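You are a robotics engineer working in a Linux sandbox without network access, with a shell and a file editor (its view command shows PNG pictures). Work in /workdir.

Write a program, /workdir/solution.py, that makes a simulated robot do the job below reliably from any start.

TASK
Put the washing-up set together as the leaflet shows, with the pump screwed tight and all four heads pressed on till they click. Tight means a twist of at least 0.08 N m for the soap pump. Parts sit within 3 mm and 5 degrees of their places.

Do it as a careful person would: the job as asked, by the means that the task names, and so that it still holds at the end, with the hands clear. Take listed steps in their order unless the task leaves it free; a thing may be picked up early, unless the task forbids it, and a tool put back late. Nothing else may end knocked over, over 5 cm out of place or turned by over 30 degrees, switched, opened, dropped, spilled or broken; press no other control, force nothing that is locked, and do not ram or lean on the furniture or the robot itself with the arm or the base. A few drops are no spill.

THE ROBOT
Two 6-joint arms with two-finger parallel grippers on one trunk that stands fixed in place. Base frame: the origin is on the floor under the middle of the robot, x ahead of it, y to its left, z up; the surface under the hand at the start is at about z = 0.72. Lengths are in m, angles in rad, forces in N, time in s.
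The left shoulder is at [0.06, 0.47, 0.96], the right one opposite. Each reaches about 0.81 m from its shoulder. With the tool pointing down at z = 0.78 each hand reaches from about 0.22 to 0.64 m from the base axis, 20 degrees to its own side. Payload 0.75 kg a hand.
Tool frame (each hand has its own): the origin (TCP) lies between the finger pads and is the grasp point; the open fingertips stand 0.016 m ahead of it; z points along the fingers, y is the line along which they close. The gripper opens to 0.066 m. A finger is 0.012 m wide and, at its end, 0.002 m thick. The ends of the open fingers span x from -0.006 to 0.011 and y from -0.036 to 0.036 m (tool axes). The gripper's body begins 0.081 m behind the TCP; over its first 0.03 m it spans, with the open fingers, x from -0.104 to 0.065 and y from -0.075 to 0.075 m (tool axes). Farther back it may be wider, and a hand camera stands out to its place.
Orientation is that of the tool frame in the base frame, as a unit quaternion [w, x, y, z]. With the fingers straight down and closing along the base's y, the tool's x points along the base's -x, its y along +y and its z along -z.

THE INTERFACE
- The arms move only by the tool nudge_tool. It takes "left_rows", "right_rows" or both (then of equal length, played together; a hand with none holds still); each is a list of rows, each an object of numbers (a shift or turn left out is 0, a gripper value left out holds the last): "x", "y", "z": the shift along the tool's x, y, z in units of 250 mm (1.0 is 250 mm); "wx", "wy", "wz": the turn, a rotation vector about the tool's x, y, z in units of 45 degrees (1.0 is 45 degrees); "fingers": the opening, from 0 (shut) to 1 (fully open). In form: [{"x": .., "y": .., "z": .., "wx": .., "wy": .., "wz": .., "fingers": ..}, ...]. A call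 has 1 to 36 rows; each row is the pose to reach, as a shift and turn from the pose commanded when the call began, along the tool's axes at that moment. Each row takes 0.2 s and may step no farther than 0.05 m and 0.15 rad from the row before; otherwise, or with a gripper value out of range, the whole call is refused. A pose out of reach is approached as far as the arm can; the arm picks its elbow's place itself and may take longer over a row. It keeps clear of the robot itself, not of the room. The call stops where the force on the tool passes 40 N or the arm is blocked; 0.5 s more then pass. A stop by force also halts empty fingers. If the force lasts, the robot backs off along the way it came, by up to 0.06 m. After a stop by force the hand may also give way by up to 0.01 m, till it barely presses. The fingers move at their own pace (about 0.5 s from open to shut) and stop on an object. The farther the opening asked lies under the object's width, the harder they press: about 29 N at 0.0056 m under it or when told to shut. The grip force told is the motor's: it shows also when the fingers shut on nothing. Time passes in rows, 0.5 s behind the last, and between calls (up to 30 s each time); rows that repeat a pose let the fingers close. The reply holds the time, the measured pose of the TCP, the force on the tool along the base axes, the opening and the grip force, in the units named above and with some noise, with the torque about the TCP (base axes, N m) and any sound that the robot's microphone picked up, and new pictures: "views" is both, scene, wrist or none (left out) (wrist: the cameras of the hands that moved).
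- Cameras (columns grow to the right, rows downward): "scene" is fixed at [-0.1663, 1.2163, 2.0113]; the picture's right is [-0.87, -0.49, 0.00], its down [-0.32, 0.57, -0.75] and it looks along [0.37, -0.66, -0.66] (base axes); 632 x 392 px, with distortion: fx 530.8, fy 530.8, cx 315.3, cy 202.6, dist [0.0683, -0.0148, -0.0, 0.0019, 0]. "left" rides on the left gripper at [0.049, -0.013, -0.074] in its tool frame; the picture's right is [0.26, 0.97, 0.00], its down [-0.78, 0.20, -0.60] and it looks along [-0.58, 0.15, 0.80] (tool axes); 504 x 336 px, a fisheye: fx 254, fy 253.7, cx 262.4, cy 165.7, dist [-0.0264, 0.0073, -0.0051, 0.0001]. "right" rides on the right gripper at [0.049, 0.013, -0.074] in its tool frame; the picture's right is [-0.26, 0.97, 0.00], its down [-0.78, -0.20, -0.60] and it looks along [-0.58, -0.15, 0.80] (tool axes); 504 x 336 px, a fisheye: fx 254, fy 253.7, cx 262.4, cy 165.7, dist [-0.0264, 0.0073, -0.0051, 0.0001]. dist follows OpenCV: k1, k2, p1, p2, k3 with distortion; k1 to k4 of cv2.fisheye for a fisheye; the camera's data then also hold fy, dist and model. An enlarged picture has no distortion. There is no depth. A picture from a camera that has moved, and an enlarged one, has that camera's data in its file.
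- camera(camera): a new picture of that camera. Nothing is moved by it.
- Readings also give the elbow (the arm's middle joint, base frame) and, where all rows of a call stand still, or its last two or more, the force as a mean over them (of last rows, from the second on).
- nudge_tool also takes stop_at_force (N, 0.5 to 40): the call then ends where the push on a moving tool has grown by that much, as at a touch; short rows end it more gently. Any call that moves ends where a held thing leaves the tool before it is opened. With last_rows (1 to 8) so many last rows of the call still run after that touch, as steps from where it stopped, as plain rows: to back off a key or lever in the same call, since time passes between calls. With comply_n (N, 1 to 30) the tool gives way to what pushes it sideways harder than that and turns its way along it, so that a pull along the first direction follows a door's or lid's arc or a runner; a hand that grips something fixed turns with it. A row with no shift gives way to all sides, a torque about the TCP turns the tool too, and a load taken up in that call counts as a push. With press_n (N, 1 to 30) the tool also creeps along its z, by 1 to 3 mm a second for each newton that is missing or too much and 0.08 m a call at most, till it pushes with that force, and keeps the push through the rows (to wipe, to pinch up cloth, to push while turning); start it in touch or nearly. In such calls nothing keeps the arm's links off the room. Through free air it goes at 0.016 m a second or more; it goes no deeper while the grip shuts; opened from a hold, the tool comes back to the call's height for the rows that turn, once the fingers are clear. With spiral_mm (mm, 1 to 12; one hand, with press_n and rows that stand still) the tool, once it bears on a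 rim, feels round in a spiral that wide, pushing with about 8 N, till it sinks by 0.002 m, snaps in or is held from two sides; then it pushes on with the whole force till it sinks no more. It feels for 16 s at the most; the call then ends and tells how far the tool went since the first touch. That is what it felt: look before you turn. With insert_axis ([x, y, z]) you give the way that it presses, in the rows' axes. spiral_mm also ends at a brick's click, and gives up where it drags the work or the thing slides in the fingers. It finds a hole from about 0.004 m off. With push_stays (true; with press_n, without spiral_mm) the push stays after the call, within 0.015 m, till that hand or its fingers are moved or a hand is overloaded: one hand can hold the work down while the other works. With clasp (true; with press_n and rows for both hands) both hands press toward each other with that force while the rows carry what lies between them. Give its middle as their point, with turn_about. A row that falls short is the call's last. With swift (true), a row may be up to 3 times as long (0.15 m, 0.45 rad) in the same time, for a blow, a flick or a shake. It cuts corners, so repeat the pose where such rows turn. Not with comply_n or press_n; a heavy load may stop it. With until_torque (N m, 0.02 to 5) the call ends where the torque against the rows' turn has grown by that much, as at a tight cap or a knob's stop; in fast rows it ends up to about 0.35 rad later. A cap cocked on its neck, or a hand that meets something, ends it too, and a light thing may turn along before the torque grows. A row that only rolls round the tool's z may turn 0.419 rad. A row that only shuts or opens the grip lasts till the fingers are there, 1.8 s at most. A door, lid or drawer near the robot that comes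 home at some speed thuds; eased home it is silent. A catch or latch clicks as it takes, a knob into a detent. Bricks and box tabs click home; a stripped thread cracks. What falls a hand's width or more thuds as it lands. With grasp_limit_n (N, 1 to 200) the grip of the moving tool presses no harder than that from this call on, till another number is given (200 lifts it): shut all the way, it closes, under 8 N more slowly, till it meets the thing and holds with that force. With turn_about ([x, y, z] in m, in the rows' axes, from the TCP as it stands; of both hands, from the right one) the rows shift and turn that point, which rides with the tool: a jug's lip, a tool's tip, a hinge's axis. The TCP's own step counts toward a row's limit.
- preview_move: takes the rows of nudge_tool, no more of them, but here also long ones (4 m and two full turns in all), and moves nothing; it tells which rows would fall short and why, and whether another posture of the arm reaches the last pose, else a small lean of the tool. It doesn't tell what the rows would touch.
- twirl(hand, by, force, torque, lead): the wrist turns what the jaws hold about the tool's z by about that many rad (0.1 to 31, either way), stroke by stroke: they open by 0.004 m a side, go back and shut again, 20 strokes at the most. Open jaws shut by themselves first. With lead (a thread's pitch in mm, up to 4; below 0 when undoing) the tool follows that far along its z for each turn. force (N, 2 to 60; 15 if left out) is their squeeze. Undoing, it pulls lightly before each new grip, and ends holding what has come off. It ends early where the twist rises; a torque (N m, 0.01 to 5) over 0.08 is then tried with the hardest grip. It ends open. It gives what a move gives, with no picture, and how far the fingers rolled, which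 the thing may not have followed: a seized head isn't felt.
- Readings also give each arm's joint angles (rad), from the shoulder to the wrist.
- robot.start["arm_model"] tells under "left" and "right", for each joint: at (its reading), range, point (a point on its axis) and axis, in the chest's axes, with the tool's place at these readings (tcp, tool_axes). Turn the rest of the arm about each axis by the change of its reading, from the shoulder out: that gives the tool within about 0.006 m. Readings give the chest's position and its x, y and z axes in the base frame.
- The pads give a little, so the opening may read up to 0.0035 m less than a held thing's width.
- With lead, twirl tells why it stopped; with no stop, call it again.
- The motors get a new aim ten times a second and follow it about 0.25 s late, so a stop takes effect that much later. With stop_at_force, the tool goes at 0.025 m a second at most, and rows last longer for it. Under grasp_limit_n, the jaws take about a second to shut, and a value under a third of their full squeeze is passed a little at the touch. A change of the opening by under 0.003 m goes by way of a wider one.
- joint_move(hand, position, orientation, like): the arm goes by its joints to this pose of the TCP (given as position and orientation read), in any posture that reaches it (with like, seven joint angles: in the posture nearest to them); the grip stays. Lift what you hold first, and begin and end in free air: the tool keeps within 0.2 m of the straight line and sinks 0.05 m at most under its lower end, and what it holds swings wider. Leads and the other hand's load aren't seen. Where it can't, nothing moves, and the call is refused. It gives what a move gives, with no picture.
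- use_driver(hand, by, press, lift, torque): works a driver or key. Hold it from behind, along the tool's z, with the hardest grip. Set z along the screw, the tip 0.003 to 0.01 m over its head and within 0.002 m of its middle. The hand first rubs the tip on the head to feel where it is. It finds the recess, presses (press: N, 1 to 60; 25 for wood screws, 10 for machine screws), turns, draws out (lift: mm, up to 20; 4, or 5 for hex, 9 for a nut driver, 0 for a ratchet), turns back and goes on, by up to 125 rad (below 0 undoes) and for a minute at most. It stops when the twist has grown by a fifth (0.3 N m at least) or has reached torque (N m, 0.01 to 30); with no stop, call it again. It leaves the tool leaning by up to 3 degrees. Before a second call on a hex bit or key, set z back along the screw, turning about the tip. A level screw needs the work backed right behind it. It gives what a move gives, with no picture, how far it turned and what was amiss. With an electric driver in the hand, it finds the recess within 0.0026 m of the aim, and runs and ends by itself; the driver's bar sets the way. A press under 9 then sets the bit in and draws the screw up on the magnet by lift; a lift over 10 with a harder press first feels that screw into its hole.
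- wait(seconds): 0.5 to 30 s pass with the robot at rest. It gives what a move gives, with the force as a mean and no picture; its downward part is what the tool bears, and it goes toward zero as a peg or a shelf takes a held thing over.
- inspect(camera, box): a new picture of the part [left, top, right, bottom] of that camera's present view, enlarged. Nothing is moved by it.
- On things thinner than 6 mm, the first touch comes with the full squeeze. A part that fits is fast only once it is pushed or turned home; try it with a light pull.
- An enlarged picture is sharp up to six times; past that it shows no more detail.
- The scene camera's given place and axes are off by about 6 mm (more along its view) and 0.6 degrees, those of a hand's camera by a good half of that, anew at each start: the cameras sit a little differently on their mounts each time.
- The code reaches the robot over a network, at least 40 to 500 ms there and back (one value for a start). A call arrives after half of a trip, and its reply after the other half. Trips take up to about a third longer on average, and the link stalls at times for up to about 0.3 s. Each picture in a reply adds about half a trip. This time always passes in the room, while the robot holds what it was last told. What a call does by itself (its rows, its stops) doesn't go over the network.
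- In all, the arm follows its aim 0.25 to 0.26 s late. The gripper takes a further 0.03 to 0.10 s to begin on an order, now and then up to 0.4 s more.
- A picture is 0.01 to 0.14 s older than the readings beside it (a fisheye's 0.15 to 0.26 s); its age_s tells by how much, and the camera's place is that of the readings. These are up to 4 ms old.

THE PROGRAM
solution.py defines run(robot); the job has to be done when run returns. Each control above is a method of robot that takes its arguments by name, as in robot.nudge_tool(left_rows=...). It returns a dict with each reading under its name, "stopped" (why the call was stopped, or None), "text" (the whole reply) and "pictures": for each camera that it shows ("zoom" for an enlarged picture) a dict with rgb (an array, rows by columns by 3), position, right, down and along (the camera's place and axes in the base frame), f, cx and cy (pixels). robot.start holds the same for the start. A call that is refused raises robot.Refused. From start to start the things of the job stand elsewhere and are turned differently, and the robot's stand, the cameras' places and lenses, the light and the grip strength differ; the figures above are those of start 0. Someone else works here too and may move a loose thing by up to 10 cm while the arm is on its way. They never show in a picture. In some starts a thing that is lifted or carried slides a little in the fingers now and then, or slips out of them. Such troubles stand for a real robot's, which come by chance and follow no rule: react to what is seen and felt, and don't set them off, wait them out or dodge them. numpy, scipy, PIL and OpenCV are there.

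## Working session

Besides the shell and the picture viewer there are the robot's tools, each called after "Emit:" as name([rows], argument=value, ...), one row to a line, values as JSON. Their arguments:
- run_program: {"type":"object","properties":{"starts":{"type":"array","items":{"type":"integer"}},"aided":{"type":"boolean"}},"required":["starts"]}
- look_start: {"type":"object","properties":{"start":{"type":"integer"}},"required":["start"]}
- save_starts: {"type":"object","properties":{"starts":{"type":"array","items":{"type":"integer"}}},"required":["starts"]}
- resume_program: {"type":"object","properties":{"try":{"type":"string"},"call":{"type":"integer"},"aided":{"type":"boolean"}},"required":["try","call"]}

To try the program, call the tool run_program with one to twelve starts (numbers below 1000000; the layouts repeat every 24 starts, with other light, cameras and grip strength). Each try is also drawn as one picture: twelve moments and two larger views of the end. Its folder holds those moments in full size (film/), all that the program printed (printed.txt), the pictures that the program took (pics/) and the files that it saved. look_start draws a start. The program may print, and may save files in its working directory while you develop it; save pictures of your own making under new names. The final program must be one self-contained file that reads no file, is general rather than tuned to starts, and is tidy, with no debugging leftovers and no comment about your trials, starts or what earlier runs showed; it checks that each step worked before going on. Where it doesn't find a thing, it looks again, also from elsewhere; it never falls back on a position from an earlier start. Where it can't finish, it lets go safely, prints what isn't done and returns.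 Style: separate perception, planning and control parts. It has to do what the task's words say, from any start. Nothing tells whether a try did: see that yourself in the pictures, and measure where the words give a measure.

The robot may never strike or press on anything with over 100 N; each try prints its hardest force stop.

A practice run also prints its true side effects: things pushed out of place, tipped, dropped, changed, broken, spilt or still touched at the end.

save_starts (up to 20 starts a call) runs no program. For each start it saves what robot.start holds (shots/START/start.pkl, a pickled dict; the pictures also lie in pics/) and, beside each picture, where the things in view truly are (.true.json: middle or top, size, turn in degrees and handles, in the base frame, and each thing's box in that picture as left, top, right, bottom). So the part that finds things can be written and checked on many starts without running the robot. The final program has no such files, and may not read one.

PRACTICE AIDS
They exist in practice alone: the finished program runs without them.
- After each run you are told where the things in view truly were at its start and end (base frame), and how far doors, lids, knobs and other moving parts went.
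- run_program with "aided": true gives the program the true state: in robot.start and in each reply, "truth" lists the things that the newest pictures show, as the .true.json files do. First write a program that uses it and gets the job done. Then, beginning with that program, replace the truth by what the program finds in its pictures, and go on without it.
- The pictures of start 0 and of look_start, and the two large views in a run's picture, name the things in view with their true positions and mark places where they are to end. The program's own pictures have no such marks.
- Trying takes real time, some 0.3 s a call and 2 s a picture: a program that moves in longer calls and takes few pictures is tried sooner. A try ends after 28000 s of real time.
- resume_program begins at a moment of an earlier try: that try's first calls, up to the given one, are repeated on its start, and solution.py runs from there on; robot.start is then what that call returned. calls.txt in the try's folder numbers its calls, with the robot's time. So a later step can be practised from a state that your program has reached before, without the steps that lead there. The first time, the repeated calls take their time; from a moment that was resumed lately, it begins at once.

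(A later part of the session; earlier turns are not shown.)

```bash
cd /workdir && cat src/g_world.py src/i_routes.py src/k_motion.py
```

```text
class World:
    """Where the arms truly are and where the things are, as far as it has been seen."""

    SLACK = spread(0.3, 0.08)
    SHAKE = spread(0.08, 0.03)
    LINK_ERRORS = (spread(3, (0.4, 0.4, 1.1)), spread(0.4, (0.12, 0.6, 0.12)), spread(0.4, (0.12, 0.7, 0.12)),
                   spread(0.4, (0.12, 0.12, 3)), spread(0.3, (0.12, 2, 0.12)), spread(0.7, (0.12, 0.12, 3)))

    def __init__(self, start):
        self.belief = Belief()
        self.known = set()
        self.readings, self.joints, self.openings, self.held = {}, {}, {}, {}
        for side, arm in ARMS.items():
            parent = None
            for k, error in enumerate(self.LINK_ERRORS):
                self.belief.place(f"{side} link {k}", parent, np.eye(4) if k else shift(*arm.shoulder), error)
                parent = f"{side} link {k}"
            self.belief.place(arm.tool, parent, np.eye(4), self.SLACK)
            self.belief.place(arm.camera, arm.tool, arm.mount, spread((3.5, 3, 4.5), 0.35))
        self.read(start)

    def read(self, reply):
        for side in ARMS:
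            w, x, y, z = reply[f"{side}_orientation"]
            self.set_reading(side, pose(Rotation.from_quat([x, y, z, w]).as_matrix(), reply[f"{side}_position"]))
            self.openings[side] = reply[f"{side}_gripper_width"]

    def set_reading(self, side, reading):
        arm = ARMS[side]
        joints = arm.solve(reading)
        way = norm(joints - self.joints.get(side, joints))
        self.readings[side], self.joints[side] = reading, joints
        for k, step in enumerate(arm.steps(joints)):
            self.belief.nodes[f"{side} link {k}"].onward = step
        self.belief.fade(arm.tool, np.exp(-way / 0.5), self.SLACK)

    def tool(self, side):
        return self.belief.pose(ARMS[side].tool)

    def mount(self, side):
        return self.belief.nodes[ARMS[side].camera].local

    def tool_at(self, side, joints):
        """Where the tool truly is at these joint readings."""
        tool = np.eye(4)
        for k, step in enumerate(ARMS[side].steps(joints)):
            tool = tool @ self.belief.nodes[f"{side} link {k}"].local @ step
        return tool @ self.belief.nodes[ARMS[side].tool].local

    def reading_for(self, side, tool):
        """What the arm reads when its tool truly has this pose."""
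        arm, reading = ARMS[side], tool
        for _ in range(3):
            joints = arm.solve(reading)
            reading = arm.forward(joints) @ inverse(self.tool_at(side, joints)) @ tool
        return reading

    def pose(self, part):
        return self.belief.pose(part.name)

    def middle(self, part):
        return apply(self.pose(part), part.shape.middle)

    def table_middle(self):
        """Midway between the boards; until they are seen, the walls are taken to be near."""
        if {BEECH, WALNUT} <= self.known:
            return (self.pose(BEECH) + self.pose(WALNUT))[:2, 3] / 2
        return np.array([0.55, 0.0])

    def put(self, part, local, covariance, parent=None):
        self.belief.place(part.name, parent, local, covariance)
        self.known.add(part)

    def shapes(self, without=()):
        return [(part.shape, self.pose(part)) for part in THINGS if part in self.known and part not in without]

    def hands(self):
        return [item for side, arm in ARMS.items() for item in arm.hand_shapes(self.tool(side), self.openings[side])]


class Eyes:
    """Takes pictures with the hands' cameras and brings the world's poses in line with them."""

    WIDE = (140, 0, 385, 245)

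    def __init__(self, robot, world):
        self.robot, self.world = robot, world
        self.lenses = {side: robot.start["pictures"][side] for side in ARMS}
        self.offsets = {side: [] for side in ARMS}

    def shoot(self, side, box):
        picture = self.robot.inspect(camera=side, box=[int(edge) for edge in box])["pictures"]["zoom"]
        world, arm = self.world, ARMS[side]
        reading = camera_pose(picture) @ inverse(arm.mount)
        self.offsets[side].append(world.readings[side][:3, 3] - reading[:3, 3])
        world.set_reading(side, shift(*np.median(self.offsets[side], axis=0)) @ reading)
        world.belief.place("picture", arm.camera, np.eye(4), world.SHAKE)
        return View(picture, world.belief.pose("picture"), world.hands())

    def box_around(self, side, points, margin):
        """The part of the fisheye's picture that holds the points, with a margin in metres."""
        lens = self.lenses[side]
        local = apply(inverse(self.world.belief.pose(ARMS[side].camera)), points)
        pixels = unit(local[:, :2]) * angle_between(local, UP)[:, None] * lens["f"] + [lens["cx"], lens["cy"]]
        low, high = pixels.min(axis=0), pixels.max(axis=0)
        half = np.clip((high - low).max() / 2 + margin / norm(local, axis=1).mean() * lens["f"], 55, 150)
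        centre = np.clip((low + high) / 2, half, np.array(lens["rgb"].shape[1::-1]) - 1 - half)
        return np.r_[centre - half, centre + half]

    def follow(self, view, name, shape, blockers, least):
        """Match a shape in the newest view; a good match corrects the belief."""
        belief = self.world.belief
        fit = Matcher([view], shape, belief.pose(name), belief.doubt(name, "picture"), blockers).fit()
        if fit.quality >= least:
            belief.measure(name, "picture", fit.twist, fit.information)
            view.pose, view.hands = belief.pose("picture"), self.world.hands()
        return fit

    def track(self, view, part, least=0.4):
        return self.follow(view, part.name, part.shape, self.world.shapes([part]), least).quality >= least

    def track_fingers(self, view, side):
        hands, view.hands = view.hands, []
        if self.follow(view, ARMS[side].tool, OPEN_FINGERTIPS, [], 0.4).quality < 0.4:
            view.hands = hands

    def look(self, side, *parts, focus=None):
        """Take a picture of the parts and say of each whether it was where it was expected."""
        world = self.world
        if focus is None:
            focus = np.vstack([apply(world.pose(part), part.shape.corners) for part in parts])
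        doubt = max(np.trace(world.belief.doubt(part.name, ARMS[side].camera)[:3, :3]) for part in parts)
        view = self.shoot(side, self.box_around(side, focus, 8 * MM + 1.5 * np.sqrt(doubt)))
        return [self.track(view, part) for part in parts]


# ======================================================================================
# Planning: free room, routes, viewpoints and grasps
# ======================================================================================

class Relief:
    """The heights of the table and of all on it, for telling how much room points have."""

    CELL = 2 * MM
    CORNER = np.array([0.0, -0.9])
    CELLS = (520, 860)
    RADII = np.array([0, 2, 4, 8, 12, 20, 30, 44]) * MM

    def __init__(self, world, without=()):
        heights = np.full(self.CELLS, TABLE, np.float32)
        for x0, x1, y0, y1, height in FURNITURE:
            rows, columns = self._cells(world.table_middle() + [[x0, y0], [x1, y1]])
            heights[rows[0]:rows[1] + 1, columns[0]:columns[1] + 1] = TABLE + height
        for part in world.known - set(without) - set(world.held.values()):
            points = apply(world.pose(part), part.cloud)
            np.maximum.at(heights, self._cells(points), points[:, 2].astype(np.float32))
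        sizes = np.round(2 * self.RADII / self.CELL).astype(int) + 1
        self.layers = np.dstack([cv2.dilate(heights, cv2.getStructuringElement(cv2.MORPH_ELLIPSE, (n, n))) for n in sizes])

    def _cells(self, points):
        cells = np.clip(((points[..., :2] - self.CORNER) / self.CELL).astype(int), 0, np.array(self.CELLS) - 1)
        return cells[..., 0], cells[..., 1]

    def heights(self, points):
        return self.layers[self._cells(points) + (0,)]

    def room(self, points):
        """Each point's distance from the relief, up to the largest radius; negative inside it."""
        above = points[..., 2:].astype(np.float32) - self.layers[self._cells(points)]
        beside = np.hypot(np.maximum(above[..., 1:], 0), self.RADII[:-1].astype(np.float32)).min(axis=-1)
        return np.minimum(np.minimum(above[..., 0], beside), self.RADII[-1])


def spread_points(poses, points):
    """The points at each pose of a stack."""
    return points @ np.swapaxes(poses[..., :3, :3], -1, -2) + poses[..., None, :3, 3]


def finger_points(opening):
    sections = np.array(FINGER_SECTIONS, float)
    points = []
    for z in (16, 12, 8, 3, -2, -8, -15, -22, -32, -44, -54):
        x0, x1, inner, outer = (np.interp(z, sections[:, 0], sections[:, k]) for k in range(1, 5))
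        points += [(x, sign * (y + opening / MM / 2), z)
                   for x in (x0, (x0 + x1) / 2, x1) for y in (inner, outer) for sign in (-1, 1)]
    return np.array(points) * MM


class Bulk:
    """Points that stand for a hand and its load in the tool frame, each with a radius."""

    def __init__(self, side, opening, load=np.zeros((0, 3))):
        groups = ((finger_points(opening), 0), (ARMS[side].body.scatter(170)[0], 10 * MM), (load, 2 * MM))
        self.points = np.vstack([points for points, _ in groups])
        self.radii = np.concatenate([np.full(len(points), radius) for points, radius in groups])

    @classmethod
    def of(cls, world, side):
        if side not in world.held:
            return cls(side, FULL_OPENING)
        part = world.held[side]
        return cls(side, world.openings[side], apply(inverse(world.tool(side)) @ world.pose(part), part.spots[0][::3]))

    def room(self, relief, tools):
        return (relief.room(spread_points(tools, self.points)) - self.radii).min(axis=-1)


HAND_BALLS = np.array([(2, 0, 0, 42), (3, 0, -45, 58), (3, 55, -80, 30), (3, -55, -80, 30), (48, 0, -86, 30),
                       (-78, 0, -107, 45), (0, 0, -125, 50), (0, 0, -195, 55)]) * MM


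def arm_balls(side, tools):
    """Centres and radii of balls that cover the hand and the forearm at each tool pose."""
    arm = ARMS[side]
    waist, upper = arm.steps(arm.solve(tools))[:2]
    elbow = (waist @ upper)[..., None, :3, 3] + arm.shoulder
    hand = spread_points(tools, HAND_BALLS[:, :3])
    share = np.linspace(0, 0.8, 5)[:, None]
    forearm = elbow * (1 - share) + hand[..., -1:, :] * share
    return np.concatenate([hand, forearm], axis=-2), np.r_[HAND_BALLS[:, 3], np.full(5, 55 * MM)]


def room_between_arms(side, tools, other_tool):
    centres, radii = arm_balls(side, tools)
    others, _ = arm_balls(OTHER[side], other_tool)
    return (norm(centres[..., None, :] - others, axis=-1) - radii[:, None] - radii).min(axis=(-1, -2))


def joint_path(side, corners):
    """Joint angles along straight joint moves, in steps that one row can take."""
    arm, path = ARMS[side], []
    for a, b in zip(corners, corners[1:]):
        poses = arm.forward(np.linspace(a, b, 21))
        way = norm(np.diff(poses[:, :3, 3], axis=0), axis=1).max()
        turn = norm(rot_vector(poses[1:, :3, :3] @ np.swapaxes(poses[:-1, :3, :3], 1, 2)), axis=1).max()
        count = int(np.ceil(max(20 * way / 0.045, 20 * turn / 0.14, np.abs(b - a).max() / 0.25)))
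        path.extend(np.linspace(a, b, count + 1)[1:])
    return np.array(path or corners[-1:])


def plan_route(world, relief, side, aim, goal):
    """Aims along the lowest way to a tool pose that keeps the hand and its load clear of things."""
    arm, bulk = ARMS[side], Bulk.of(world, side)
    ends = np.array([arm.solve(aim), arm.solve(world.reading_for(side, goal))])
    tools = world.tool_at(side, ends)
    places, room = tools[:, :3, 3], bulk.room(relief, tools)
    reach = norm(places[:, :2] - arm.shoulder[:2], axis=1)
    best = -np.inf, None
    for height in [0, *(places[:, 2].max() + np.array([0, 0.025, 0.05, 0.08, 0.12, 0.16, 0.22]))]:
        raised = ends.copy()
        raised[:, 1] -= np.minimum(np.maximum(height - places[:, 2], 0) / reach, 0.7)
        corners = [ends[0], *raised, ends[1]]
        way = world.tool_at(side, np.vstack([np.linspace(a, b, n) for a, b, n in zip(corners, corners[1:], (6, 30, 6))]))
        wanted = (room - 3 * MM + 0.25 * norm(way[:, None, :3, 3] - places, axis=2)).min(axis=1)
        spare = (bulk.room(relief, way) - np.minimum(wanted, 28 * MM)).min()
        if spare > best[0]:
            best = spare, corners
        if spare >= 0:
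            break
    return arm.forward(joint_path(side, best[1]))


def viewing_pose(world, side, target, sight, distance, roll=0.0, raised=17 * DEG):
    """Tool poses that look along the sight lines at a target, which shows above the fingertips."""
    mount = world.mount(side)
    ahead = mount[:3, :3] @ [0, -np.sin(raised), np.cos(raised)]
    outward = target - ARMS[side].shoulder
    heading, pitch = np.arctan2(sight[..., 1], sight[..., 0]), angle_between(sight, -UP)
    facing = rot_z(heading) @ rot_y(-pitch) @ rot_z(np.arctan2(outward[1], outward[0]) - heading + roll)
    rotation = facing @ rot_y(np.pi) @ rot_between(ahead, UP)
    return pose(rotation, target - sight * np.asarray(distance)[..., None] - rotation @ mount[:3, 3])


def sight_line(heading, pitch):
    """The direction that leans by pitch from straight down toward the heading."""
    return np.stack([np.sin(pitch) * np.cos(heading), np.sin(pitch) * np.sin(heading), -np.cos(pitch)], axis=-1)


def plan_view(world, relief, side, points, blockers, distance, liking):
    """A free tool pose from which the points are in sight; liking rates sight lines and rolls."""
    arm, target = ARMS[side], points.mean(axis=0)
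    heading, pitch, roll, stretch = (a.ravel() for a in np.meshgrid(
        np.arange(0, 360, 15) * DEG, np.arange(5, 80, 10) * DEG, np.arange(-90, 91, 30) * DEG, (1, 1.25, 1.6)))
    sight = sight_line(heading, pitch)
    tools = viewing_pose(world, side, target, sight, distance * stretch, roll)
    joints = arm.solve(tools)
    cost = (stretch - 1 - liking(sight, roll) + 0.08 * np.abs(joints - world.joints[side]).max(axis=1)
            + 0.1 * np.abs(joints[:, 3]) + np.where(arm.ease(tools) > 0.12, 0, np.inf))
    order = np.argsort(cost)[:min(600, np.isfinite(cost).sum())]
    free = ((Bulk.of(world, side).room(relief, tools[order]) > 25 * MM)
            & (room_between_arms(side, tools[order], world.tool(OTHER[side])) > 25 * MM)
            & (arm.ease(world.reading_for(side, tools[order])) > 0.03))
    best = np.inf, None
    for k in order[free][:150]:
        if cost[k] >= best[0]:
            break
        hidden = 1 - in_sight(target - sight[k] * distance * stretch[k], points, blockers).mean()
        if cost[k] + 2 * hidden < best[0]:
            best = cost[k] + 2 * hidden, tools[k]
    return best[1]


def survey_poses(world, side):
    """Tool poses whose pictures cover this arm's side of the table, from the outside inward."""
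    arm, poses = ARMS[side], []
    targets = ((-0.15, 0.68), (-0.2, 0.5), (-0.15, 0.33), (0.17, 0.5), (0.12, 0.68), (0.4, 0.68),
               (0.55, 0.5), (0.45, 0.33), (1.0, 0.36), (0.92, 0.53), (0.68, 0.68))
    for k, (heading, radius) in enumerate(targets):
        target, eye = (arm.shoulder * [1, 1, 0] + rot_z(arm.sign * turn) @ [out, 0, z] for turn, out, z in (
            (heading, radius, TABLE + 0.02), (max(heading, 0.08), 0.06 + 0.6 * radius, TABLE + 0.33)))
        poses.append(viewing_pose(world, side, target, unit(target - eye), norm(target - eye),
                                  (-1) ** k * 14 * DEG, 10 * DEG))
    return poses


# ======================================================================================
# Control: moving the arms
# ======================================================================================

class Trouble(Exception):
    """A step did not go as planned."""


class Motion:
    """Moves the tools to true poses. The soft joints trail their aim; a trim makes up for it."""

    ROWS = 20

    def __init__(self, robot, world):
        self.robot, self.world = robot, world
        self.reply = robot.start
        self.aims = dict(world.readings)
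        self.trims = {side: np.zeros(6) for side in ARMS}

    def _row(self, side, aim, opening):
        step = inverse(self.aims[side]) @ aim
        values = np.r_[step[:3, 3] / 0.25, rot_vector(step[:3, :3]) / (45 * DEG)]
        row = dict(zip(("x", "y", "z", "wx", "wy", "wz"), values.tolist()))
        if opening is not None:
            row["fingers"] = float(np.clip(opening / FULL_OPENING, 0, 1))
        return row

    def take(self, reply):
        self.reply = reply
        self.world.read(reply)

    def play(self, paths, opening=None, **options):
        """Send each hand along its list of aims; tells whether that ran to the end."""
        count = max(len(path) for path in paths.values())
        for first in range(0, count, self.ROWS):
            rows = range(first, min(first + self.ROWS, count))
            aims = {side: [path[min(k, len(path) - 1)] for k in rows] for side, path in paths.items()}
            self.take(self.robot.nudge_tool(**options, **{
                f"{side}_rows": [self._row(side, aim, opening) for aim in aims[side]] for side in aims}))
            for side in aims:
                self.aims[side] = aims[side][-1]
                if self.reply["stopped"]:
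                    self.restart(side)
            if self.reply["stopped"]:
                return False
        return True

    def restart(self, side):
        """The robot has set an aim of its own, near where the tool is."""
        self.aims[side], self.trims[side] = self.world.readings[side], np.zeros(6)

    def travel(self, goals, opening=None):
        """Bring tools to their goals through free air."""
        world = self.world
        relief = Relief(world)
        paths = {side: plan_route(world, relief, side, self.aims[side], goal) for side, goal in goals.items()}
        for side, path in paths.items():
            other = OTHER[side]
            if other not in goals and room_between_arms(side, path, world.readings[other]).min() < 10 * MM:
                self.park(other)
            self.trims[side] = np.zeros(6)
        if not self.play({side: [*path, path[-1]] for side, path in paths.items()}, opening):
            raise Trouble(f"a move stopped early: {self.reply['stopped']}")

    def park(self, *sides):
        relief = Relief(self.world)
        self.play({side: plan_route(self.world, relief, side, self.aims[side], ARMS[side].forward(ARMS[side].PARKED))
                   for side in sides})

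    def line(self, side, goal, pace=15 * MM, opening=None, **options):
        """Move a tool straight to a pose, by at most pace in each row."""
        start = self.aims[side]
        way = twist_between(start, moved(self.world.reading_for(side, goal), self.trims[side]))
        count = int(max(norm(way[:3]) / pace, norm(way[3:]) / 0.1)) + 1
        return self.play({side: [moved(start, way * k / count) for k in range(1, count + 1)]}, opening, **options)

    def grip(self, side, opening, rows=3, **options):
        self.play({side: [self.aims[side]] * rows}, opening, **options)

    def settle(self, side, goal, point, within, rounds=8):
        """Trim the aim till a point that rides with the tool is where the goal pose has it."""
        for _ in range(rounds):
            tool = self.world.tool(side)
            error, miss = twist_between(tool, goal), apply(goal, point) - apply(tool, point)
            if norm(miss / within) < 1 and norm(error[3:]) < 0.6 * DEG:
                return True
            self.trims[side] = np.clip(self.trims[side] + 0.9 * error, -self.MOST_TRIM, self.MOST_TRIM)
            self.line(side, goal)
        return False

    MOST_TRIM = np.r_[np.array([8, 8, 20]) * MM, np.full(3, 3 * DEG)]
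```

```bash
cd /workdir; cat build.sh; cat dev/harness.py dev/off.py dev/x0.py dev/x1.py dev/x2.py dev/n2.py dev/fake.py rep.py show.py
```

```text
#!/bin/bash
# build.sh [experiment file]: with an argument, a logged development build
cd /workdir
if [ -z "$1" ]; then cat src/*.py > solution.py; else cat src/*.py | sed 's/^def run(robot)/def main(robot)/' | cat - dev/harness.py "$@" > solution.py; fi
python -c "import solution" && wc -l solution.py


# ---------------------------------------------------------------- dev harness
import pickle, time, traceback, copy
cv2.setNumThreads(1)
np.set_printoptions(precision=2, suppress=True, linewidth=200)
LOG = []; NOTES = []; T0 = time.time()
def note(*a):
    NOTES.append(f"[{REC.n if 'REC' in globals() else 0}] " + ' '.join(str(np.round(x, 2)) if isinstance(x, (float, np.floating, np.ndarray)) else str(x) for x in a))
def tw(t): return np.r_[t[:3] / MM, t[3:] / DEG]
class Recorder:
    def __init__(s, robot):
        s.robot = robot; s.start = robot.start; s.Refused = robot.Refused; s.n = 0; s.truth = {}; s.spent = 0
        s.keep('start', {}, robot.start)
    def keep(s, name, kw, r):
        r2 = dict(r); r2['pictures'] = {k: {a: b for a, b in p.items() if a != 'rgb'} for k, p in (r.get('pictures') or {}).items()}
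        LOG.append(('call', s.n, name, kw, r2))
        seen = {}
        for t in r.get('truth') or []: seen.setdefault(t['name'], []).append(t)
        for k, v in seen.items():
            if len(v) >= len(s.truth.get(k, [])): s.truth[k] = v
        extra = [l for l in r.get('text', '').split('\n') if not l.startswith(('left_', 'right_', 'time_s', 'chest', 'left joints', 'right joints'))]
        if name not in ('inspect', 'start') and (extra or r.get('stopped')): note('TEXT', name, r.get('stopped'), extra)
    def __getattr__(s, name):
        def call(**kw):
            t = time.time(); r = getattr(s.robot, name)(**kw); s.spent += time.time() - t
            s.n += 1; s.keep(name, kw, r); return r
        return call
SHAPE_NAMES = {id(p.shape): p.name for p in THINGS}
SHAPE_NAMES.update({id(FINGERS[1]): 'f+', id(FINGERS[-1]): 'f-', id(OPEN_FINGERTIPS): 'tips', **{id(a.body): s for s, a in ARMS.items()}})
def named(l): return [(SHAPE_NAMES[id(s)], p.astype(np.float32)) for s, p in l]
_follow = Eyes.follow
def follow(self, view, name, shape, blockers, *a, **k):
    b = self.world.belief
    e = dict(n=REC.n, name=name, shape=SHAPE_NAMES[id(shape)], cam=view.pose, guess=b.pose(name), cov=b.doubt(name, 'picture'), hands=named(view.hands), blockers=named(blockers), side=b.nodes['picture'].parent.split()[0])
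    fit = _follow(self, view, name, shape, blockers, *a, **k)
    e.update(pose=fit.pose, q=fit.quality, after=b.pose(name), cam2=view.pose, joints=dict(self.world.joints), info=fit.information, twist=fit.twist); LOG.append(('fit', e))
    note('  see', e['side'][0], name, 'q', fit.quality, 'sur', fit.surprise, 'd', tw(twist_between(e['guess'], fit.pose)), 'sd', tw(np.sqrt(np.diag(e['cov']))).round(1))
    return fit
Eyes.follow = follow
TRUE_NAMES = {'stand': 'stone sink stand', 'holder': 'white sponge holder', 'divider 1': 'green divider', 'divider 2': 'green divider', 'dispenser': 'green soap dispenser', 'pump': 'soap pump', 'pump head': 'pump head', 'blue block': 'blue scouring block', 'pink block': 'pink sponge block', 'teal head': 'teal bottle brush head', 'orange head': 'orange pot brush head', 'purple head': 'purple sponge head', 'beech board': 'beech drying board', 'walnut board': 'walnut drying board', **{c + ' handle': c + ' tipped brush handle' for c in SOCKETS}}
def true_entry(part, truth=None):
    l = sorted((truth or REC.truth).get(TRUE_NAMES[part.name], []), key=lambda t: t['centre'][0])
    return (l[-1] if part.name == 'divider 2' else l[0]) if l else None
def true_upright(part):
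    t = true_entry(part)
    if 'board' in part.name: return shift(*t['centre'][:2], TABLE)
    P = pose(rot_z(t['yaw'] * DEG), t['centre']) @ shift(*-part.shape.middle)
    if part is STAND: P[2, 3] = TABLE
    return P
def run(robot):
    global REC
    REC = Recorder(robot)
    try: main(REC)
    except Exception: note(traceback.format_exc()); print(traceback.format_exc()[-600:])
    finally:
        pickle.dump(LOG, open('log.pkl', 'wb')); open('notes.txt', 'w').write('\n'.join(NOTES) + '\n')
        print('calls', REC.n, 'real', round(time.time() - T0), 'in calls', round(REC.spent), 'cpu', round(time.process_time()))
"""offline helpers: load a try, rebuild views, draw overlays"""
import sys,pickle,glob,json,os
os.environ['OPENBLAS_NUM_THREADS']='1'
exec(''.join(open(f).read() for f in sorted(glob.glob('/workdir/src/*.py')))+open('/workdir/dev/harness.py').read())
sys.path.insert(0,'/workdir/tmp');from mont import mont;from plot import plot
SH={p.name:p.shape for p in THINGS};SH.update({'f+':FINGERS[1],'f-':FINGERS[-1],'tips':OPEN_FINGERTIPS,**{s:a.body for s,a in ARMS.items()}})
PART={p.name:p for p in THINGS}
class Run:
    def __init__(s,name):
        s.dir='/workdir/runs/'+name;L=pickle.load(open(s.dir+'/log.pkl','rb'));s.L=L
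        s.calls={e[1]:e[2:] for e in L if e[0]=='call'};s.fits=[e[1] for e in L if e[0]=='fit']
        s.shots=[n for n,c in s.calls.items() if c[0]=='inspect']
        s.files=dict(zip(s.shots,sorted(glob.glob(s.dir+'/pics/*_zoom.png'),key=lambda f:int(os.path.basename(f).split('_')[0]))))
    def pic(s,n):
        p=dict(s.calls[n][2]['pictures']['zoom']);p['rgb']=cv2.imread(s.files[n])[...,::-1].copy();return p
    def view(s,e): return View(s.pic(e['n']),e['cam'],un(e['hands']))
    def truth(s,upto=10**9):
        T={}
        for n,c in s.calls.items():
            if n>upto: break
            seen={}
            for t in c[2].get('truth') or []: seen.setdefault(t['name'],[]).append(t)
            for k,v in seen.items():
                if len(v)>=len(T.get(k,[])):T[k]=v
        return T
def un(l): return [(SH[n],p.astype(float)) for n,p in l]
def bright(rgb):
    im=rgb[...,::-1].astype(float);return np.ascontiguousarray(np.clip((im/np.percentile(im,99))**.75*245,0,255).astype('uint8'))
def draw(v,items,text='',sc=1,blockers=()):
    im=cv2.resize(bright(v.rgb),None,fx=sc,fy=sc,interpolation=cv2.INTER_CUBIC)
    for sh,P,*col in items:
        o=Outline(v,sh,P,list(blockers))
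        if not len(o.index): continue
        d,w=o.match(3)
        for p,ww in zip(o.pixels,w): cv2.circle(im,tuple((((p+.5)*sc-.5)*16).round().astype(int)),14,col[0] if col else (0,0,255) if ww<.3 else (255,0,0),-1,cv2.LINE_AA,4)
    cv2.putText(im,text,(3,20),0,.7,(0,0,0),4);cv2.putText(im,text,(3,20),0,.7,(0,255,255),2)
    return im
def shot(R,n,sc=1):
    F=[e for e in R.fits if e['n']==n]
    if not F:
        return draw(View(R.pic(n),np.eye(4),[]),[],str(n),sc)
    v=R.view(F[0])
    return draw(v,[(SH[e['shape']],v.pose@inverse(e['cam'])@e['pose']) for e in F],f"{n}{F[0]['side'][0]} "+' '.join(f"{e['q']:.2f}" for e in F),sc,un([b for b in F[0]['blockers'] if b[0] not in [e['shape'] for e in F]]))
class Replay:
    """world + eyes fed from a log; goto(n) gives the view of call n"""
    def __init__(s,R):
        s.R=R;s.start=copy.deepcopy(R.calls[0][2])
        for p in s.start['pictures'].values(): p['rgb']=np.zeros((336,504,3),np.uint8)
        s.w=World(s.start);s.e=Eyes(s,s.w)
        globals()['REC']=s;s.n=0;s.truth=R.truth()
    def inspect(s,**k): return {'pictures':{'zoom':s.R.pic(s.n)}}
    def goto(s,n):
        s.n=n;k=max(i for i,c in s.R.calls.items() if i<n and 'left_position' in c[2]);s.w.read(s.R.calls[k][2])
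        s.side=s.R.calls[n][1]['camera'];return s.e.shoot(s.side,(0,0,1,1))
def fitdims(build,p,free,obs,reaches=(6,5,4,3,3,3),prior=1.):
    "obs: [view, pose, guess, cov, blockers]"
    p=dict(p);p0=np.array([p[k] for k in free])
    for reach in reaches:
        sh=build(**p);dX=[]
        for k in free:
            s2=build(**{**p,k:p[k]+1e-4});dd,j=cKDTree(s2.edge_points).query(sh.edge_points);dX.append((s2.edge_points[j]-sh.edge_points)/1e-4*(dd<2e-5)[:,None])
        H=np.eye(len(free))/prior**2;g=-H@(np.array([p[k] for k in free])-p0);rs=[]
        for o in obs:
            v,P,G,C,B=o;ol=Outline(v,sh,P,B);S=np.linalg.inv(C)
            if ol.lengths.sum()<30: continue
            for it in range(3):
                ol.put(P);d,w=ol.match(reach);J=np.einsum('ij,ijk->ik',ol.normals,ol.flow);q=(w*ol.lengths).sum()/ol.lengths.sum();w=w*ol.lengths/20
                A=np.linalg.inv(J.T@(J*w[:,None])+S);b=J.T@(w*d)-S@twist_between(G,P)
                if it<2: P=moved(P,A@b)
            o[1]=P;rs.append((np.sqrt((w*d*d).sum()/w.sum()),q))
            K=np.stack([(J[:,:3]*(x[ol.index]@P[:3,:3].T)).sum(1) for x in dX],1);Bm=K.T@(J*w[:,None])
            H=H+K.T@(K*w[:,None])-Bm@A@Bm.T;g+=K.T@(w*d)-Bm@A@b
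        for k,x in zip(free,np.linalg.solve(H,g)):p[k]+=x
    print(' '.join(f'{k}={p[k]:.2f}({s:.2f})' for k,s in zip(free,np.sqrt(np.diag(np.linalg.inv(H))))),np.mean(rs,0),len(rs))
    return p
def dfl(f):
    import inspect;return {k:v.default for k,v in inspect.signature(f).parameters.items()}
def runs(pat): return sorted((os.path.basename(d) for d in glob.glob('/workdir/runs/'+pat)),key=lambda d:(d[:3],int(d.split('start')[1])))
def survey_goal(w, side, x, y, roll):
    t = np.array([x, y, TABLE + .02]); o = t - ARMS[side].shoulder
    tools = viewing_pose(w, side, t, sight_line(np.arctan2(o[1], o[0]), np.arange(10, 70, 4) * DEG), 0.33, roll * DEG, 10 * DEG)
    return tools[np.argmax(ARMS[side].ease(tools) > 0.25)]
def calibrate(w, e, m, n=6):
    w.put(STAND, true_upright(STAND), spread((8, 8, 0.1), (0.02, 0.02, 3)))
    for side in ARMS:
        t = w.middle(STAND); o = t - ARMS[side].shoulder; h = np.arctan2(o[1], o[0])
        for k, (dh, p, r, d) in enumerate(((0, 15, 0, .3), (40, 45, 0, .26), (0, 20, 75, .24), (0, 55, 0, .25), (0, 20, -75, .24), (-40, 45, 0, .26))[:n]):
            want = sight_line(h + dh * DEG, p * DEG)
            g = plan_view(w, Relief(w), side, apply(w.pose(STAND), STAND.spots[0][::20]), [], d, lambda s, roll: -3 * angle_between(s, want) - np.abs(roll - r * DEG))
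            m.travel({side: g})
            if k < 2: e.track_fingers(e.shoot(side, (130, 60, 395, 280)), side)
            e.look(side, STAND)
        m.park(side)
def main(robot):
    w = World(robot.start); e = Eyes(robot, w); m = Motion(robot, w)
    for l, r in zip(survey_poses(w, 'left'), survey_poses(w, 'right')[::-1]):
        note(ARMS['left'].solve(l), ARMS['right'].solve(r))
        m.travel({'left': l, 'right': r})
        for side in ARMS: e.shoot(side, e.WIDE)
    for p in THINGS:
        if true_entry(p): w.put(p, true_upright(p), spread(3, 2))
    calibrate(w, e, m)
def down(side, p, roll=0, tilt=0):
    o = np.array(p) - ARMS[side].shoulder
    return pose(rot_z(np.arctan2(o[1], o[0])) @ rot_y(np.pi - tilt * DEG) @ rot_z(roll * DEG), p) @ shift(*-PINCH_POINT)
def st(m, side, tag): r = m.reply; note(tag, 'F', r[side + '_wrist_force'], 'M', r[side + '_moment'], 'w', r[side + '_gripper_width'], 'lag', tw(twist_between(m.world.readings[side], m.aims[side])), 'at', m.world.tool(side)[:3, 3] / MM)
def main(robot):
    w = World(robot.start); e = Eyes(robot, w); m = Motion(robot, w)
    for p in THINGS:
        if true_entry(p): w.put(p, true_upright(p), spread(3, 2))
    m.park('right'); calibrate(w, e, m, 4)
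    s = 'right'; o = 'left'
    G = down(s, apply(w.pose(STAND), np.array([0, 45, 30]) * MM), 0)
    m.travel({s: shift(z=.05) @ G}, 45 * MM); st(m, s, 'above')
    m.travel({o: plan_view(w, Relief(w), o, apply(w.pose(STAND), STAND.spots[0][::20]), [], .3, lambda s, r: -3 * np.abs(angle_between(s, -UP) - 1.1) - np.abs(r))})
    _line = m.line
    def line(*a, **k): r = _line(*a, **k); note('   line err', tw(twist_between(w.tool(a[0]), a[1]))); return r
    m.line = line
    m.settle(s, shift(z=.035) @ G, PINCH_POINT, np.array([.4, .4, 3]) * MM)
    m.line(s, G); m.settle(s, G, PINCH_POINT, np.array([.4, .4, 1]) * MM); st(m, s, 'at'); e.look(o, STAND)
    m.grip(s, 0); st(m, s, 'shut')
    w.belief.attach('stand', ARMS[s].tool)
    def see(): w.belief.loosen('stand', spread(1, 3), w.tool(s)); e.look(o, STAND); P = w.pose(STAND); note('stand', P[:3, 3] / MM, 'yaw', yaw_of(P) / DEG, 'tilt', angle_between(P[:3, 2], UP) / DEG)
    see()
    G1 = shift(y=-.04) @ G; m.line(s, G1, 8 * MM); st(m, s, 'dragged'); see()
    G2 = G1 @ pose(rot_z(.5)); m.line(s, G2, 8 * MM); st(m, s, 'turned'); see()
    G3 = shift(z=.025) @ G2; m.line(s, G3, 8 * MM); st(m, s, 'lifted'); see()
    G4 = shift(.04, -.02) @ G3 @ pose(rot_z(.6)); m.line(s, G4, 8 * MM); st(m, s, 'carried'); see()
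    m.line(s, shift(z=-.025) @ G4, 5 * MM); st(m, s, 'lowered'); see()
    m.grip(s, 45 * MM); w.belief.attach('stand', None); m.line(s, shift(z=.06) @ G4); see()
exec(open('/workdir/dev/off.py').read())
def surveyed(name):
    R=Run(name);P=Replay(R);P.w.put(STAND,true_upright(STAND),spread((8,8,.1),(.02,.02,3)));V=[]
    for n in R.shots[:22]:
        v=P.goto(n);V.append((v,P.side,P.w.joints[P.side]))
    for e in R.fits:
        v=P.goto(e['n'])
        P.e.track(v,STAND) if e['name']=='stand' else P.e.track_fingers(v,P.side)
    for v,s,q in V:
        T=P.w.tool_at(s,q);v.pose=T@P.w.mount(s);v.hands=ARMS[s].hand_shapes(T,FULL_OPENING);v.side=s;v.joints=q
    return R,P,[v for v,_,_ in V]
def ortho(V,z,x0=.1,x1=.95,y0=-.8,y1=.7,c=.001):
    X,Y=np.meshgrid(np.arange(x1,x0,-c),np.arange(y1,y0,-c),indexing='ij');Pn=np.dstack([X,Y,X*0+z]);out=np.zeros(X.shape+(3,),np.uint8);best=np.zeros(X.shape)
    for v in V:
        g=np.stack(np.meshgrid(np.arange(4,504,8.),np.arange(4,504,8.)),-1);m=in_sight(v.eye,v.eye+v.ray(g.reshape(-1,2))*.3,v.hands).reshape(63,63)
        m=cv2.resize(cv2.erode(m.astype(np.float32),np.ones((3,3))),(504,504))
        u,d=v.project(Pn);u=np.clip(u,-9,999);s=(sample(m,u)>.99)*(-unit(Pn-v.eye)[...,2]);k=s>best;best[k]=s[k];out[k]=sample(bright(v.rgb),u)[k]
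    for x in np.arange(.1,.95,.1): r=int(round((x1-x)/c));out[r:r+1,::6]=255;cv2.putText(out,f'{x:.1f}',(0,r),0,.5,(0,255,255))
    for y in np.arange(-.7,.7,.1): r=int(round((y1-y)/c));out[::6,r:r+1]=255;cv2.putText(out,f'{y:.1f}',(r,12),0,.5,(0,255,255))
    return out
if __name__=='__main__':
    R,P,V=surveyed('013_start19');a=ortho(V,.725);b=ortho(V,.83,.1,.3);c=ortho(V,.78,.1,.3)
    cv2.imwrite('/workdir/tmp/a.png',np.vstack([a,b,c]))
"""kinematic stand-in robot with blank pictures, to catch crashes"""
import sys,pickle,os;sys.path.insert(0,'/workdir')
import solution as S,numpy as np
from scipy.spatial.transform import Rotation
class Fake:
    class Refused(Exception):pass
    def __init__(s,run):
        s.start=pickle.load(open(f'/workdir/shots/{run}/start.pkl','rb'));s.P=dict(S.World(s.start).readings);s.w={h:.066 for h in s.P}
        import json,glob;s.start['truth']=json.load(open(f'/workdir/shots/{run}/pics/000_scene.true.json'))['things']
    def reply(s):
        r={k:v for k,v in s.start.items() if k!='pictures'};r['stopped']=None;r['text']=''
        for h,P in s.P.items():
            q=Rotation.from_matrix(P[:3,:3]).as_quat();r[h+'_orientation']=q[[3,0,1,2]];r[h+'_position']=P[:3,3];r[h+'_gripper_width']=s.w[h]
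        return r
    def nudge_tool(s,**k):
        for h in s.P:
            P0=s.P[h]
            for row in k.get(h+'_rows',[]):
                P=P0@S.pose(S.rot(np.array([row['wx'],row['wy'],row['wz']])*np.pi/4),np.array([row['x'],row['y'],row['z']])*.25)
                t=S.twist_between(s.P[h],P);assert S.norm(t[:3])<=.05 and S.norm(t[3:])<=.15,t
                s.P[h]=P;s.w[h]=row.get('fingers',s.w[h]/.066)*.066
        return s.reply()
    def inspect(s,camera,box):
        C=s.P[camera]@S.ARMS[camera].mount
        return dict(pictures=dict(zoom=dict(rgb=np.full((504,504,3),99,np.uint8),f=480,cx=252,cy=340,position=C[:3,3],right=C[:3,0],down=C[:3,1],along=C[:3,2])))
os.chdir('/workdir/tmp');S.run(Fake(sys.argv[1]))
def rep(f,*pairs):
    import glob
    p=glob.glob(f'/workdir/src/{f}_*.py')[0] if len(f)==1 else '/workdir/'+f;s=open(p).read()
    for a,b in zip(pairs[::2],pairs[1::2]):
        assert s.count(a)==1,(p,s.count(a),a);s=s.replace(a,b)
    open(p,'w').write(s)
def cut(f,a,b,new):
    "replace from marker a up to (not including) marker b; b None = to the end"
    import glob
    p=glob.glob(f'/workdir/src/{f}_*.py')[0] if len(f)==1 else '/workdir/'+f;s=open(p).read()
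    assert s.count(a)==1,(p,s.count(a),a);i=s.index(a);j=len(s) if b is None else s.index(b,i+1)
    open(p,'w').write(s[:i]+new+s[j:])
exec(open('/workdir/dev/off.py').read())
R=Run(sys.argv[1]);cols=int(sys.argv[2]);sc=float(sys.argv[3]);N=[]
for a in sys.argv[4:]:
    lo,_,hi=a.partition('-');N+=[n for n in R.shots if int(lo)<=n<=int(hi or lo)]
mont([shot(R,n,max(sc,1)) for n in N],'/workdir/tmp/a.png',cols,min(sc,1))
```

View /workdir/start0/pics/000_scene.png

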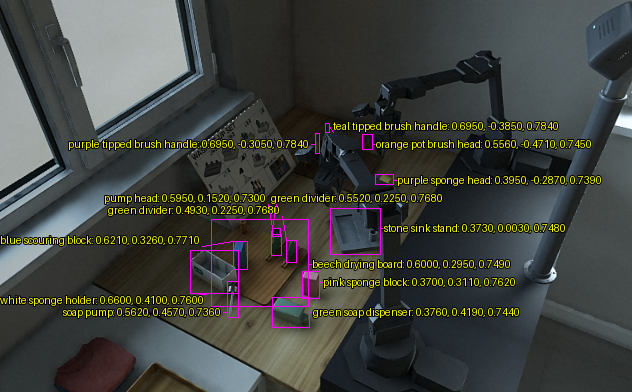

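```bash
cd /workdir && ls runs; ls runs/013_start1; ls runs/013_start1/pics | head -50; ls shots; ls tmp | head -50; df -h . | tail -1; cat shots/1/pics/000_scene.true.json | head -c 5000
```

```text
002_start0
003_start2
004_start2
005_start0
005_start14
005_start16
005_start7
006_start14
006_start17
007_start3
008_start1
008_start25
008_start49
008_start73
009_start5
010_start0
010_start3
011_start0
012_start0
013_start1
013_start10
013_start13
013_start17
013_start18
013_start19
013_start2
013_start3
013_start4
013_start7
013_start8
013_start9
014_start0
calls.txt
film
film.png
log.pkl
notes.txt
pics
printed.txt
solution.py
000_left.json
000_left.png
000_right.json
000_right.png
000_scene.json
000_scene.png
002_zoom.json
002_zoom.png
003_zoom.json
003_zoom.png
006_zoom.json
006_zoom.png
007_zoom.json
007_zoom.png
009_zoom.json
009_zoom.png
010_zoom.json
010_zoom.png
013_zoom.json
013_zoom.png
014_zoom.json
014_zoom.png
016_zoom.json
016_zoom.png
017_zoom.json
017_zoom.png
020_zoom.json
020_zoom.png
021_zoom.json
021_zoom.png
023_zoom.json
023_zoom.png
024_zoom.json
024_zoom.png
027_zoom.json
027_zoom.png
028_zoom.json
028_zoom.png
030_zoom.json
030_zoom.png
031_zoom.json
031_zoom.png
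034_zoom.json
034_zoom.png
035_zoom.json
035_zoom.png
037_zoom.json
037_zoom.png
038_zoom.json
038_zoom.png
0
1
10
11
12
13
14
15
16
17
18
19
2
3
4
5
6
7
8
9
a.png
b.png
kin.pkl
log.pkl
mont.py
mounts.pkl
nm.py
notes.txt
plot.py
ps.txt
/dev/vda        252G  2.3G   79G   3% /
{"time_s": 0.0, "things": [{"name": "stone sink stand", "centre": [0.36, -0.04, 0.748], "size": [0.2, 0.14, 0.055], "yaw": -4.0, "tilt": 0, "foot_top_z": [0.72, 0.775], "box": [311, 223, 357, 271]}, {"name": "white sponge holder", "centre": [0.699, 0.277, 0.759], "size": [0.136, 0.06, 0.062], "yaw": 176.0, "tilt": 7, "foot_top_z": [0.72, 0.798], "box": [149, 243, 206, 295]}, {"name": "green divider", "centre": [0.443, 0.125, 0.768], "size": [0.053, 0.003, 0.078], "yaw": -90.0, "tilt": 4, "foot_top_z": [0.729, 0.807], "box": [286, 262, 300, 288]}, {"name": "green divider", "centre": [0.502, 0.125, 0.768], "size": [0.053, 0.003, 0.078], "yaw": -90.0, "tilt": 4, "foot_top_z": [0.729, 0.807], "box": [267, 251, 281, 276]}, {"name": "green soap dispenser", "centre": [0.545, 0.24, 0.779], "size": [0.048, 0.048, 0.101], "yaw": -23.0, "tilt": 0, "foot_top_z": [0.729, 0.83], "box": [218, 264, 244, 303]}, {"name": "pink sponge block", "centre": [0.529, -0.007, 0.762], "size": [0.029, 0.046, 0.085], "yaw": -120.0, "tilt": 0, "foot_top_z": [0.72, 0.805], "box": [288, 212, 304, 245]}, {"name": "blue scouring block", "centre": [0.559, 0.382, 0.734], "size": [0.029, 0.046, 0.085], "yaw": -103.0, "tilt": 90, "foot_top_z": [0.72, 0.749], "box": [169, 311, 208, 351]}, {"name": "teal tipped brush handle", "centre": [0.645, -0.485, 0.784], "size": [0.018, 0.018, 0.111], "yaw": -90.0, "tilt": 0, "foot_top_z": [0.729, 0.84], "box": [352, 107, 358, 131]}, {"name": "orange tipped brush handle", "centre": [0.645, -0.325, 0.784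], "size": [0.018, 0.018, 0.111], "yaw": -90.0, "tilt": 0, "foot_top_z": [0.729, 0.84], "box": [324, 132, 330, 147]}, {"name": "purple tipped brush handle", "centre": [0.645, -0.405, 0.784], "size": [0.018, 0.018, 0.111], "yaw": -90.0, "tilt": 0, "foot_top_z": [0.729, 0.84], "box": [338, 118, 345, 141]}, {"name": "soap pump", "centre": [0.665, 0.136, 0.743], "size": [0.031, 0.031, 0.115], "yaw": -176.0, "tilt": 88, "foot_top_z": [0.722, 0.764], "box": [210, 233, 234, 258]}, {"name": "pump head", "centre": [0.576, 0.154, 0.739], "size": [0.022, 0.043, 0.02], "yaw": -113.0, "tilt": 0, "foot_top_z": [0.729, 0.749], "box": [239, 256, 250, 269]}, {"name": "teal bottle brush head", "centre": [0.743, -0.418, 0.755], "size": [0.036, 0.036, 0.07], "yaw": -105.0, "tilt": 0, "foot_top_z": [0.72, 0.79], "box": [313, 117, 324, 138]}, {"name": "orange pot brush head", "centre": [0.491, -0.17, 0.745], "size": [0.046, 0.046, 0.051], "yaw": -38.0, "tilt": 0, "foot_top_z": [0.72, 0.771], "box": [333, 193, 346, 213]}, {"name": "purple sponge head", "centre": [0.639, -0.095, 0.753], "size": [0.038, 0.038, 0.066], "yaw": 39.0, "tilt": 0, "foot_top_z": [0.72, 0.786], "box": [277, 184, 291, 207]}, {"name": "beech drying board", "centre": [0.55, 0.195, 0.749], "size": [0.26, 0.28, 0.059], "yaw": -90.0, "tilt": 0, "foot_top_z": [0.72, 0.779], "box": [170, 226, 315, 347]}]}
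```

```bash
cd /workdir && cat tmp/mont.py; python show.py 013_start1 6 0.6 1-39; cat runs/014_start0/notes.txt | tail -50 | cut -c1-260
```

```text
import sys,cv2,numpy as np
def mont(files,out,cols=2,scale=1.0,label=True):
    ims=[]
    for f in files:
        im=cv2.imread(f) if isinstance(f,str) else f
        im=cv2.resize(im,None,fx=scale,fy=scale,interpolation=cv2.INTER_CUBIC if scale>1 else cv2.INTER_AREA)
        if label and isinstance(f,str): cv2.putText(im,f[-34:],(3,12),0,0.4,(0,255,255),1)
        ims.append(im)
    h=max(i.shape[0] for i in ims);w=max(i.shape[1] for i in ims)
    rows=(len(ims)+cols-1)//cols
    M=np.zeros((rows*h,cols*w,3),np.uint8)
    for k,i in enumerate(ims):
        M[k//cols*h:k//cols*h+i.shape[0],k%cols*w:k%cols*w+i.shape[1]]=i
    cv2.imwrite(out,M)
if __name__=='__main__':
    mont(sys.argv[4:],sys.argv[1],int(sys.argv[2]),float(sys.argv[3]))
[18]   see r stand q 0.76 sur 1.18 d [-1.66  1.29  0.3  -0.04  0.4   0.43] sd [3.3 2.3 2.  0.4 0.6 0.5]
[20]   see r stand q 0.7 sur 0.99 d [-0.22 -0.67 -0.29 -0.27  0.16 -0.05] sd [1.  1.1 1.  0.3 0.3 0.2]
[22]   see r stand q 0.75 sur 0.31 d [ 0.14  0.21 -0.03 -0.04 -0.01  0.05] sd [0.9 1.1 0.9 0.2 0.2 0.2]
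[24] above F [-6.2, -11.2, 2.1] M [-0.17, 0.2, -0.02] w 0.04 lag [ 3.35  0.24 -2.72  0.33 -0.21 -0.1 ] at [338.38 -24.7  814.72]
[26] TEXT nudge_tool None ["left hand out of reach, approached as far as the arm can: row 16 (row 16: the arm would meet the robot's body; short by 0.038 m and 0.087 rad)"]
[28]    line err [ 6.98 -7.37 17.31  2.96 -2.84 -2.67]
[29]    line err [ 3.78 -0.76 14.98  1.53 -1.   -0.81]
[30]    line err [ 0.55  0.15  0.76 -0.02  0.   -0.04]
[31]    line err [ 0.26  0.66  0.66 -0.02  0.    0.07]
[32]    line err [ 0.47  0.84  0.35  0.03 -0.1  -0.04]
[33]    line err [ 0.37  0.74 -0.05  0.03 -0.1  -0.04]
[34]    line err [-0.55 -0.24 -1.94 -0.18  0.05  0.05]
[35]    line err [-0.75 -0.44 -2.24 -0.18  0.05  0.05]
[36]    line err [ -3.35  -4.51 -14.34  -1.34   0.89   0.17]
[37]    line err [-0.46  0.11  0.31  0.01  0.06  0.09]
[38]    line err [-0.46  0.11  0.51  0.02  0.06  0.09]
[39]    line err [-0.46  0.09  0.6   0.07 -0.05  0.09]
[40]    line err [ 0.15  0.48  0.79  0.11 -0.15 -0.27]
[41]    line err [ 0.05  0.38  1.09  0.11 -0.15 -0.27]
[42]    line err [0.15 0.5  1.21 0.17 0.01 0.09]
[43]    line err [ 0.47  0.97  1.19  0.28 -0.2   0.24]
[44]    line err [-0.06  0.09  1.2   0.07 -0.05 -0.01]
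[44] at F [0.7, 1.5, -1.5] M [-0.12, 0.0, 0.03] w 0.04 lag [-0.91  1.05  2.27  0.45 -0.21  0.08] at [341.83 -24.6  760.8 ]
[45]   see l stand q 0.73 sur 0.68 d [ 0.14  0.44 -0.21  0.02  0.07 -0.  ] sd [0.8 0.8 0.8 0.2 0.2 0.2]
[46] shut F [5.7, 9.0, 0.9] M [-0.29, 0.11, 0.06] w 0.03 lag [-1.11  0.65  2.27  0.25 -0.06 -0.34] at [342.12 -24.19 760.79]
[47]   see l stand q 0.75 sur 0.06 d [ 0.19 -0.09 -0.19 -0.05  0.09 -0.03] sd [2.7 2.9 2.4 3.  3.  3. ]
[47] stand [375.54   0.9  719.87] yaw 128.46 tilt 0.11
[48]    line err [  9.79 -12.66   1.08  -0.9    0.47  -1.96]
[48] dragged F [6.7, 16.2, 0.2] M [-0.18, 0.2, 0.11] w 0.02 lag [  9.23 -11.71   2.16  -0.52   0.27  -1.9 ] at [331.98 -51.85 760.92]
[49]   see l stand q 0.7 sur 1.25 d [ 1.41 -1.63 -0.75 -0.75  0.35 -2.76] sd [2.8 2.9 2.5 3.  3.  3. ]
[49] stand [366.3  -26.93 719.84] yaw 127.26 tilt 0.1
[50]    line err [11.38 -9.13  1.77 -0.28  0.01 -2.56]
[50] turned F [3.1, 13.7, 0.1] M [-0.26, 0.05, 0.17] w 0.03 lag [10.71 -8.13  2.87  0.13 -0.17 -2.49] at [330.39 -55.37 760.23]
[51]   see l stand q 0.2 sur 2.62 d [ 0.41 -1.53  0.36 -1.52  0.55 -2.09] sd [2.5 3.3 2.5 3.  3.  3. ]
[51] stand [371.77 -49.76 718.53] yaw 99.21 tilt 0.98
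[52]    line err [ 8.04  0.96 17.47  1.21 -0.96 -0.84]
[52] lifted F [6.0, 10.5, -15.2] M [0.22, -0.01, 0.01] w 0.03 lag [ 7.21  2.02 18.62  1.62 -1.11 -0.77] at [333.72 -65.46 769.53]
[53]   see l stand q 0.25 sur 5.74 d [-3.62  4.17 -3.51  2.37  6.56  0.46] sd [3.5 4.6 3.4 4.2 4.2 4.2]
[53] stand [374.54 -62.19 727.04] yaw 97.51 tilt 2.61
[54]    line err [ 8.29  0.44  7.31  0.51 -0.8  -1.53]
[54] carried F [-6.1, -6.5, -6.0] M [-0.04, -0.03, 0.16] w 0.02 lag [ 7.44  1.5   8.45  0.94 -0.96 -1.46] at [373.48 -84.94 779.69]
[55]   see l stand q 0.3 sur 3.48 d [-6.75  0.26 -4.49 -1.25  8.23  2.43] sd [4.6 5.4 4.2 5.2 5.2 5.2]
[55] stand [ 409.76 -104.88  737.64] yaw 63.82 tilt 1.95
[56]    line err [ 8.46 -3.36 -0.2   0.02 -0.27 -0.65]
[56] lowered F [-6.0, -3.2, 0.7] M [-0.21, 0.05, 0.02] w 0.02 lag [ 7.67 -2.33  0.9   0.41 -0.43 -0.57] at [373.31 -81.15 762.2 ]
[57]   see l stand q 0.3 sur 0.61 d [-0.72  1.07 -0.18  0.39  0.77  2.51] sd [5.3 6.2 4.8 6.  6.  6. ]
[57] stand [ 409.66 -101.29  720.31] yaw 62.93 tilt 1.38
[59]    line err [ 4.16  0.8  11.51  0.78 -0.93 -0.18]
[60]   see l stand q 0.33 sur 9.81 d [ 1.64  9.32 -6.23 -2.8   4.8  15.94] sd [8.1 8.9 5.4 6.7 6.7 6.7]
[60] stand [ 415.62 -103.64  721.56] yaw 62.36 tilt 1.16
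```

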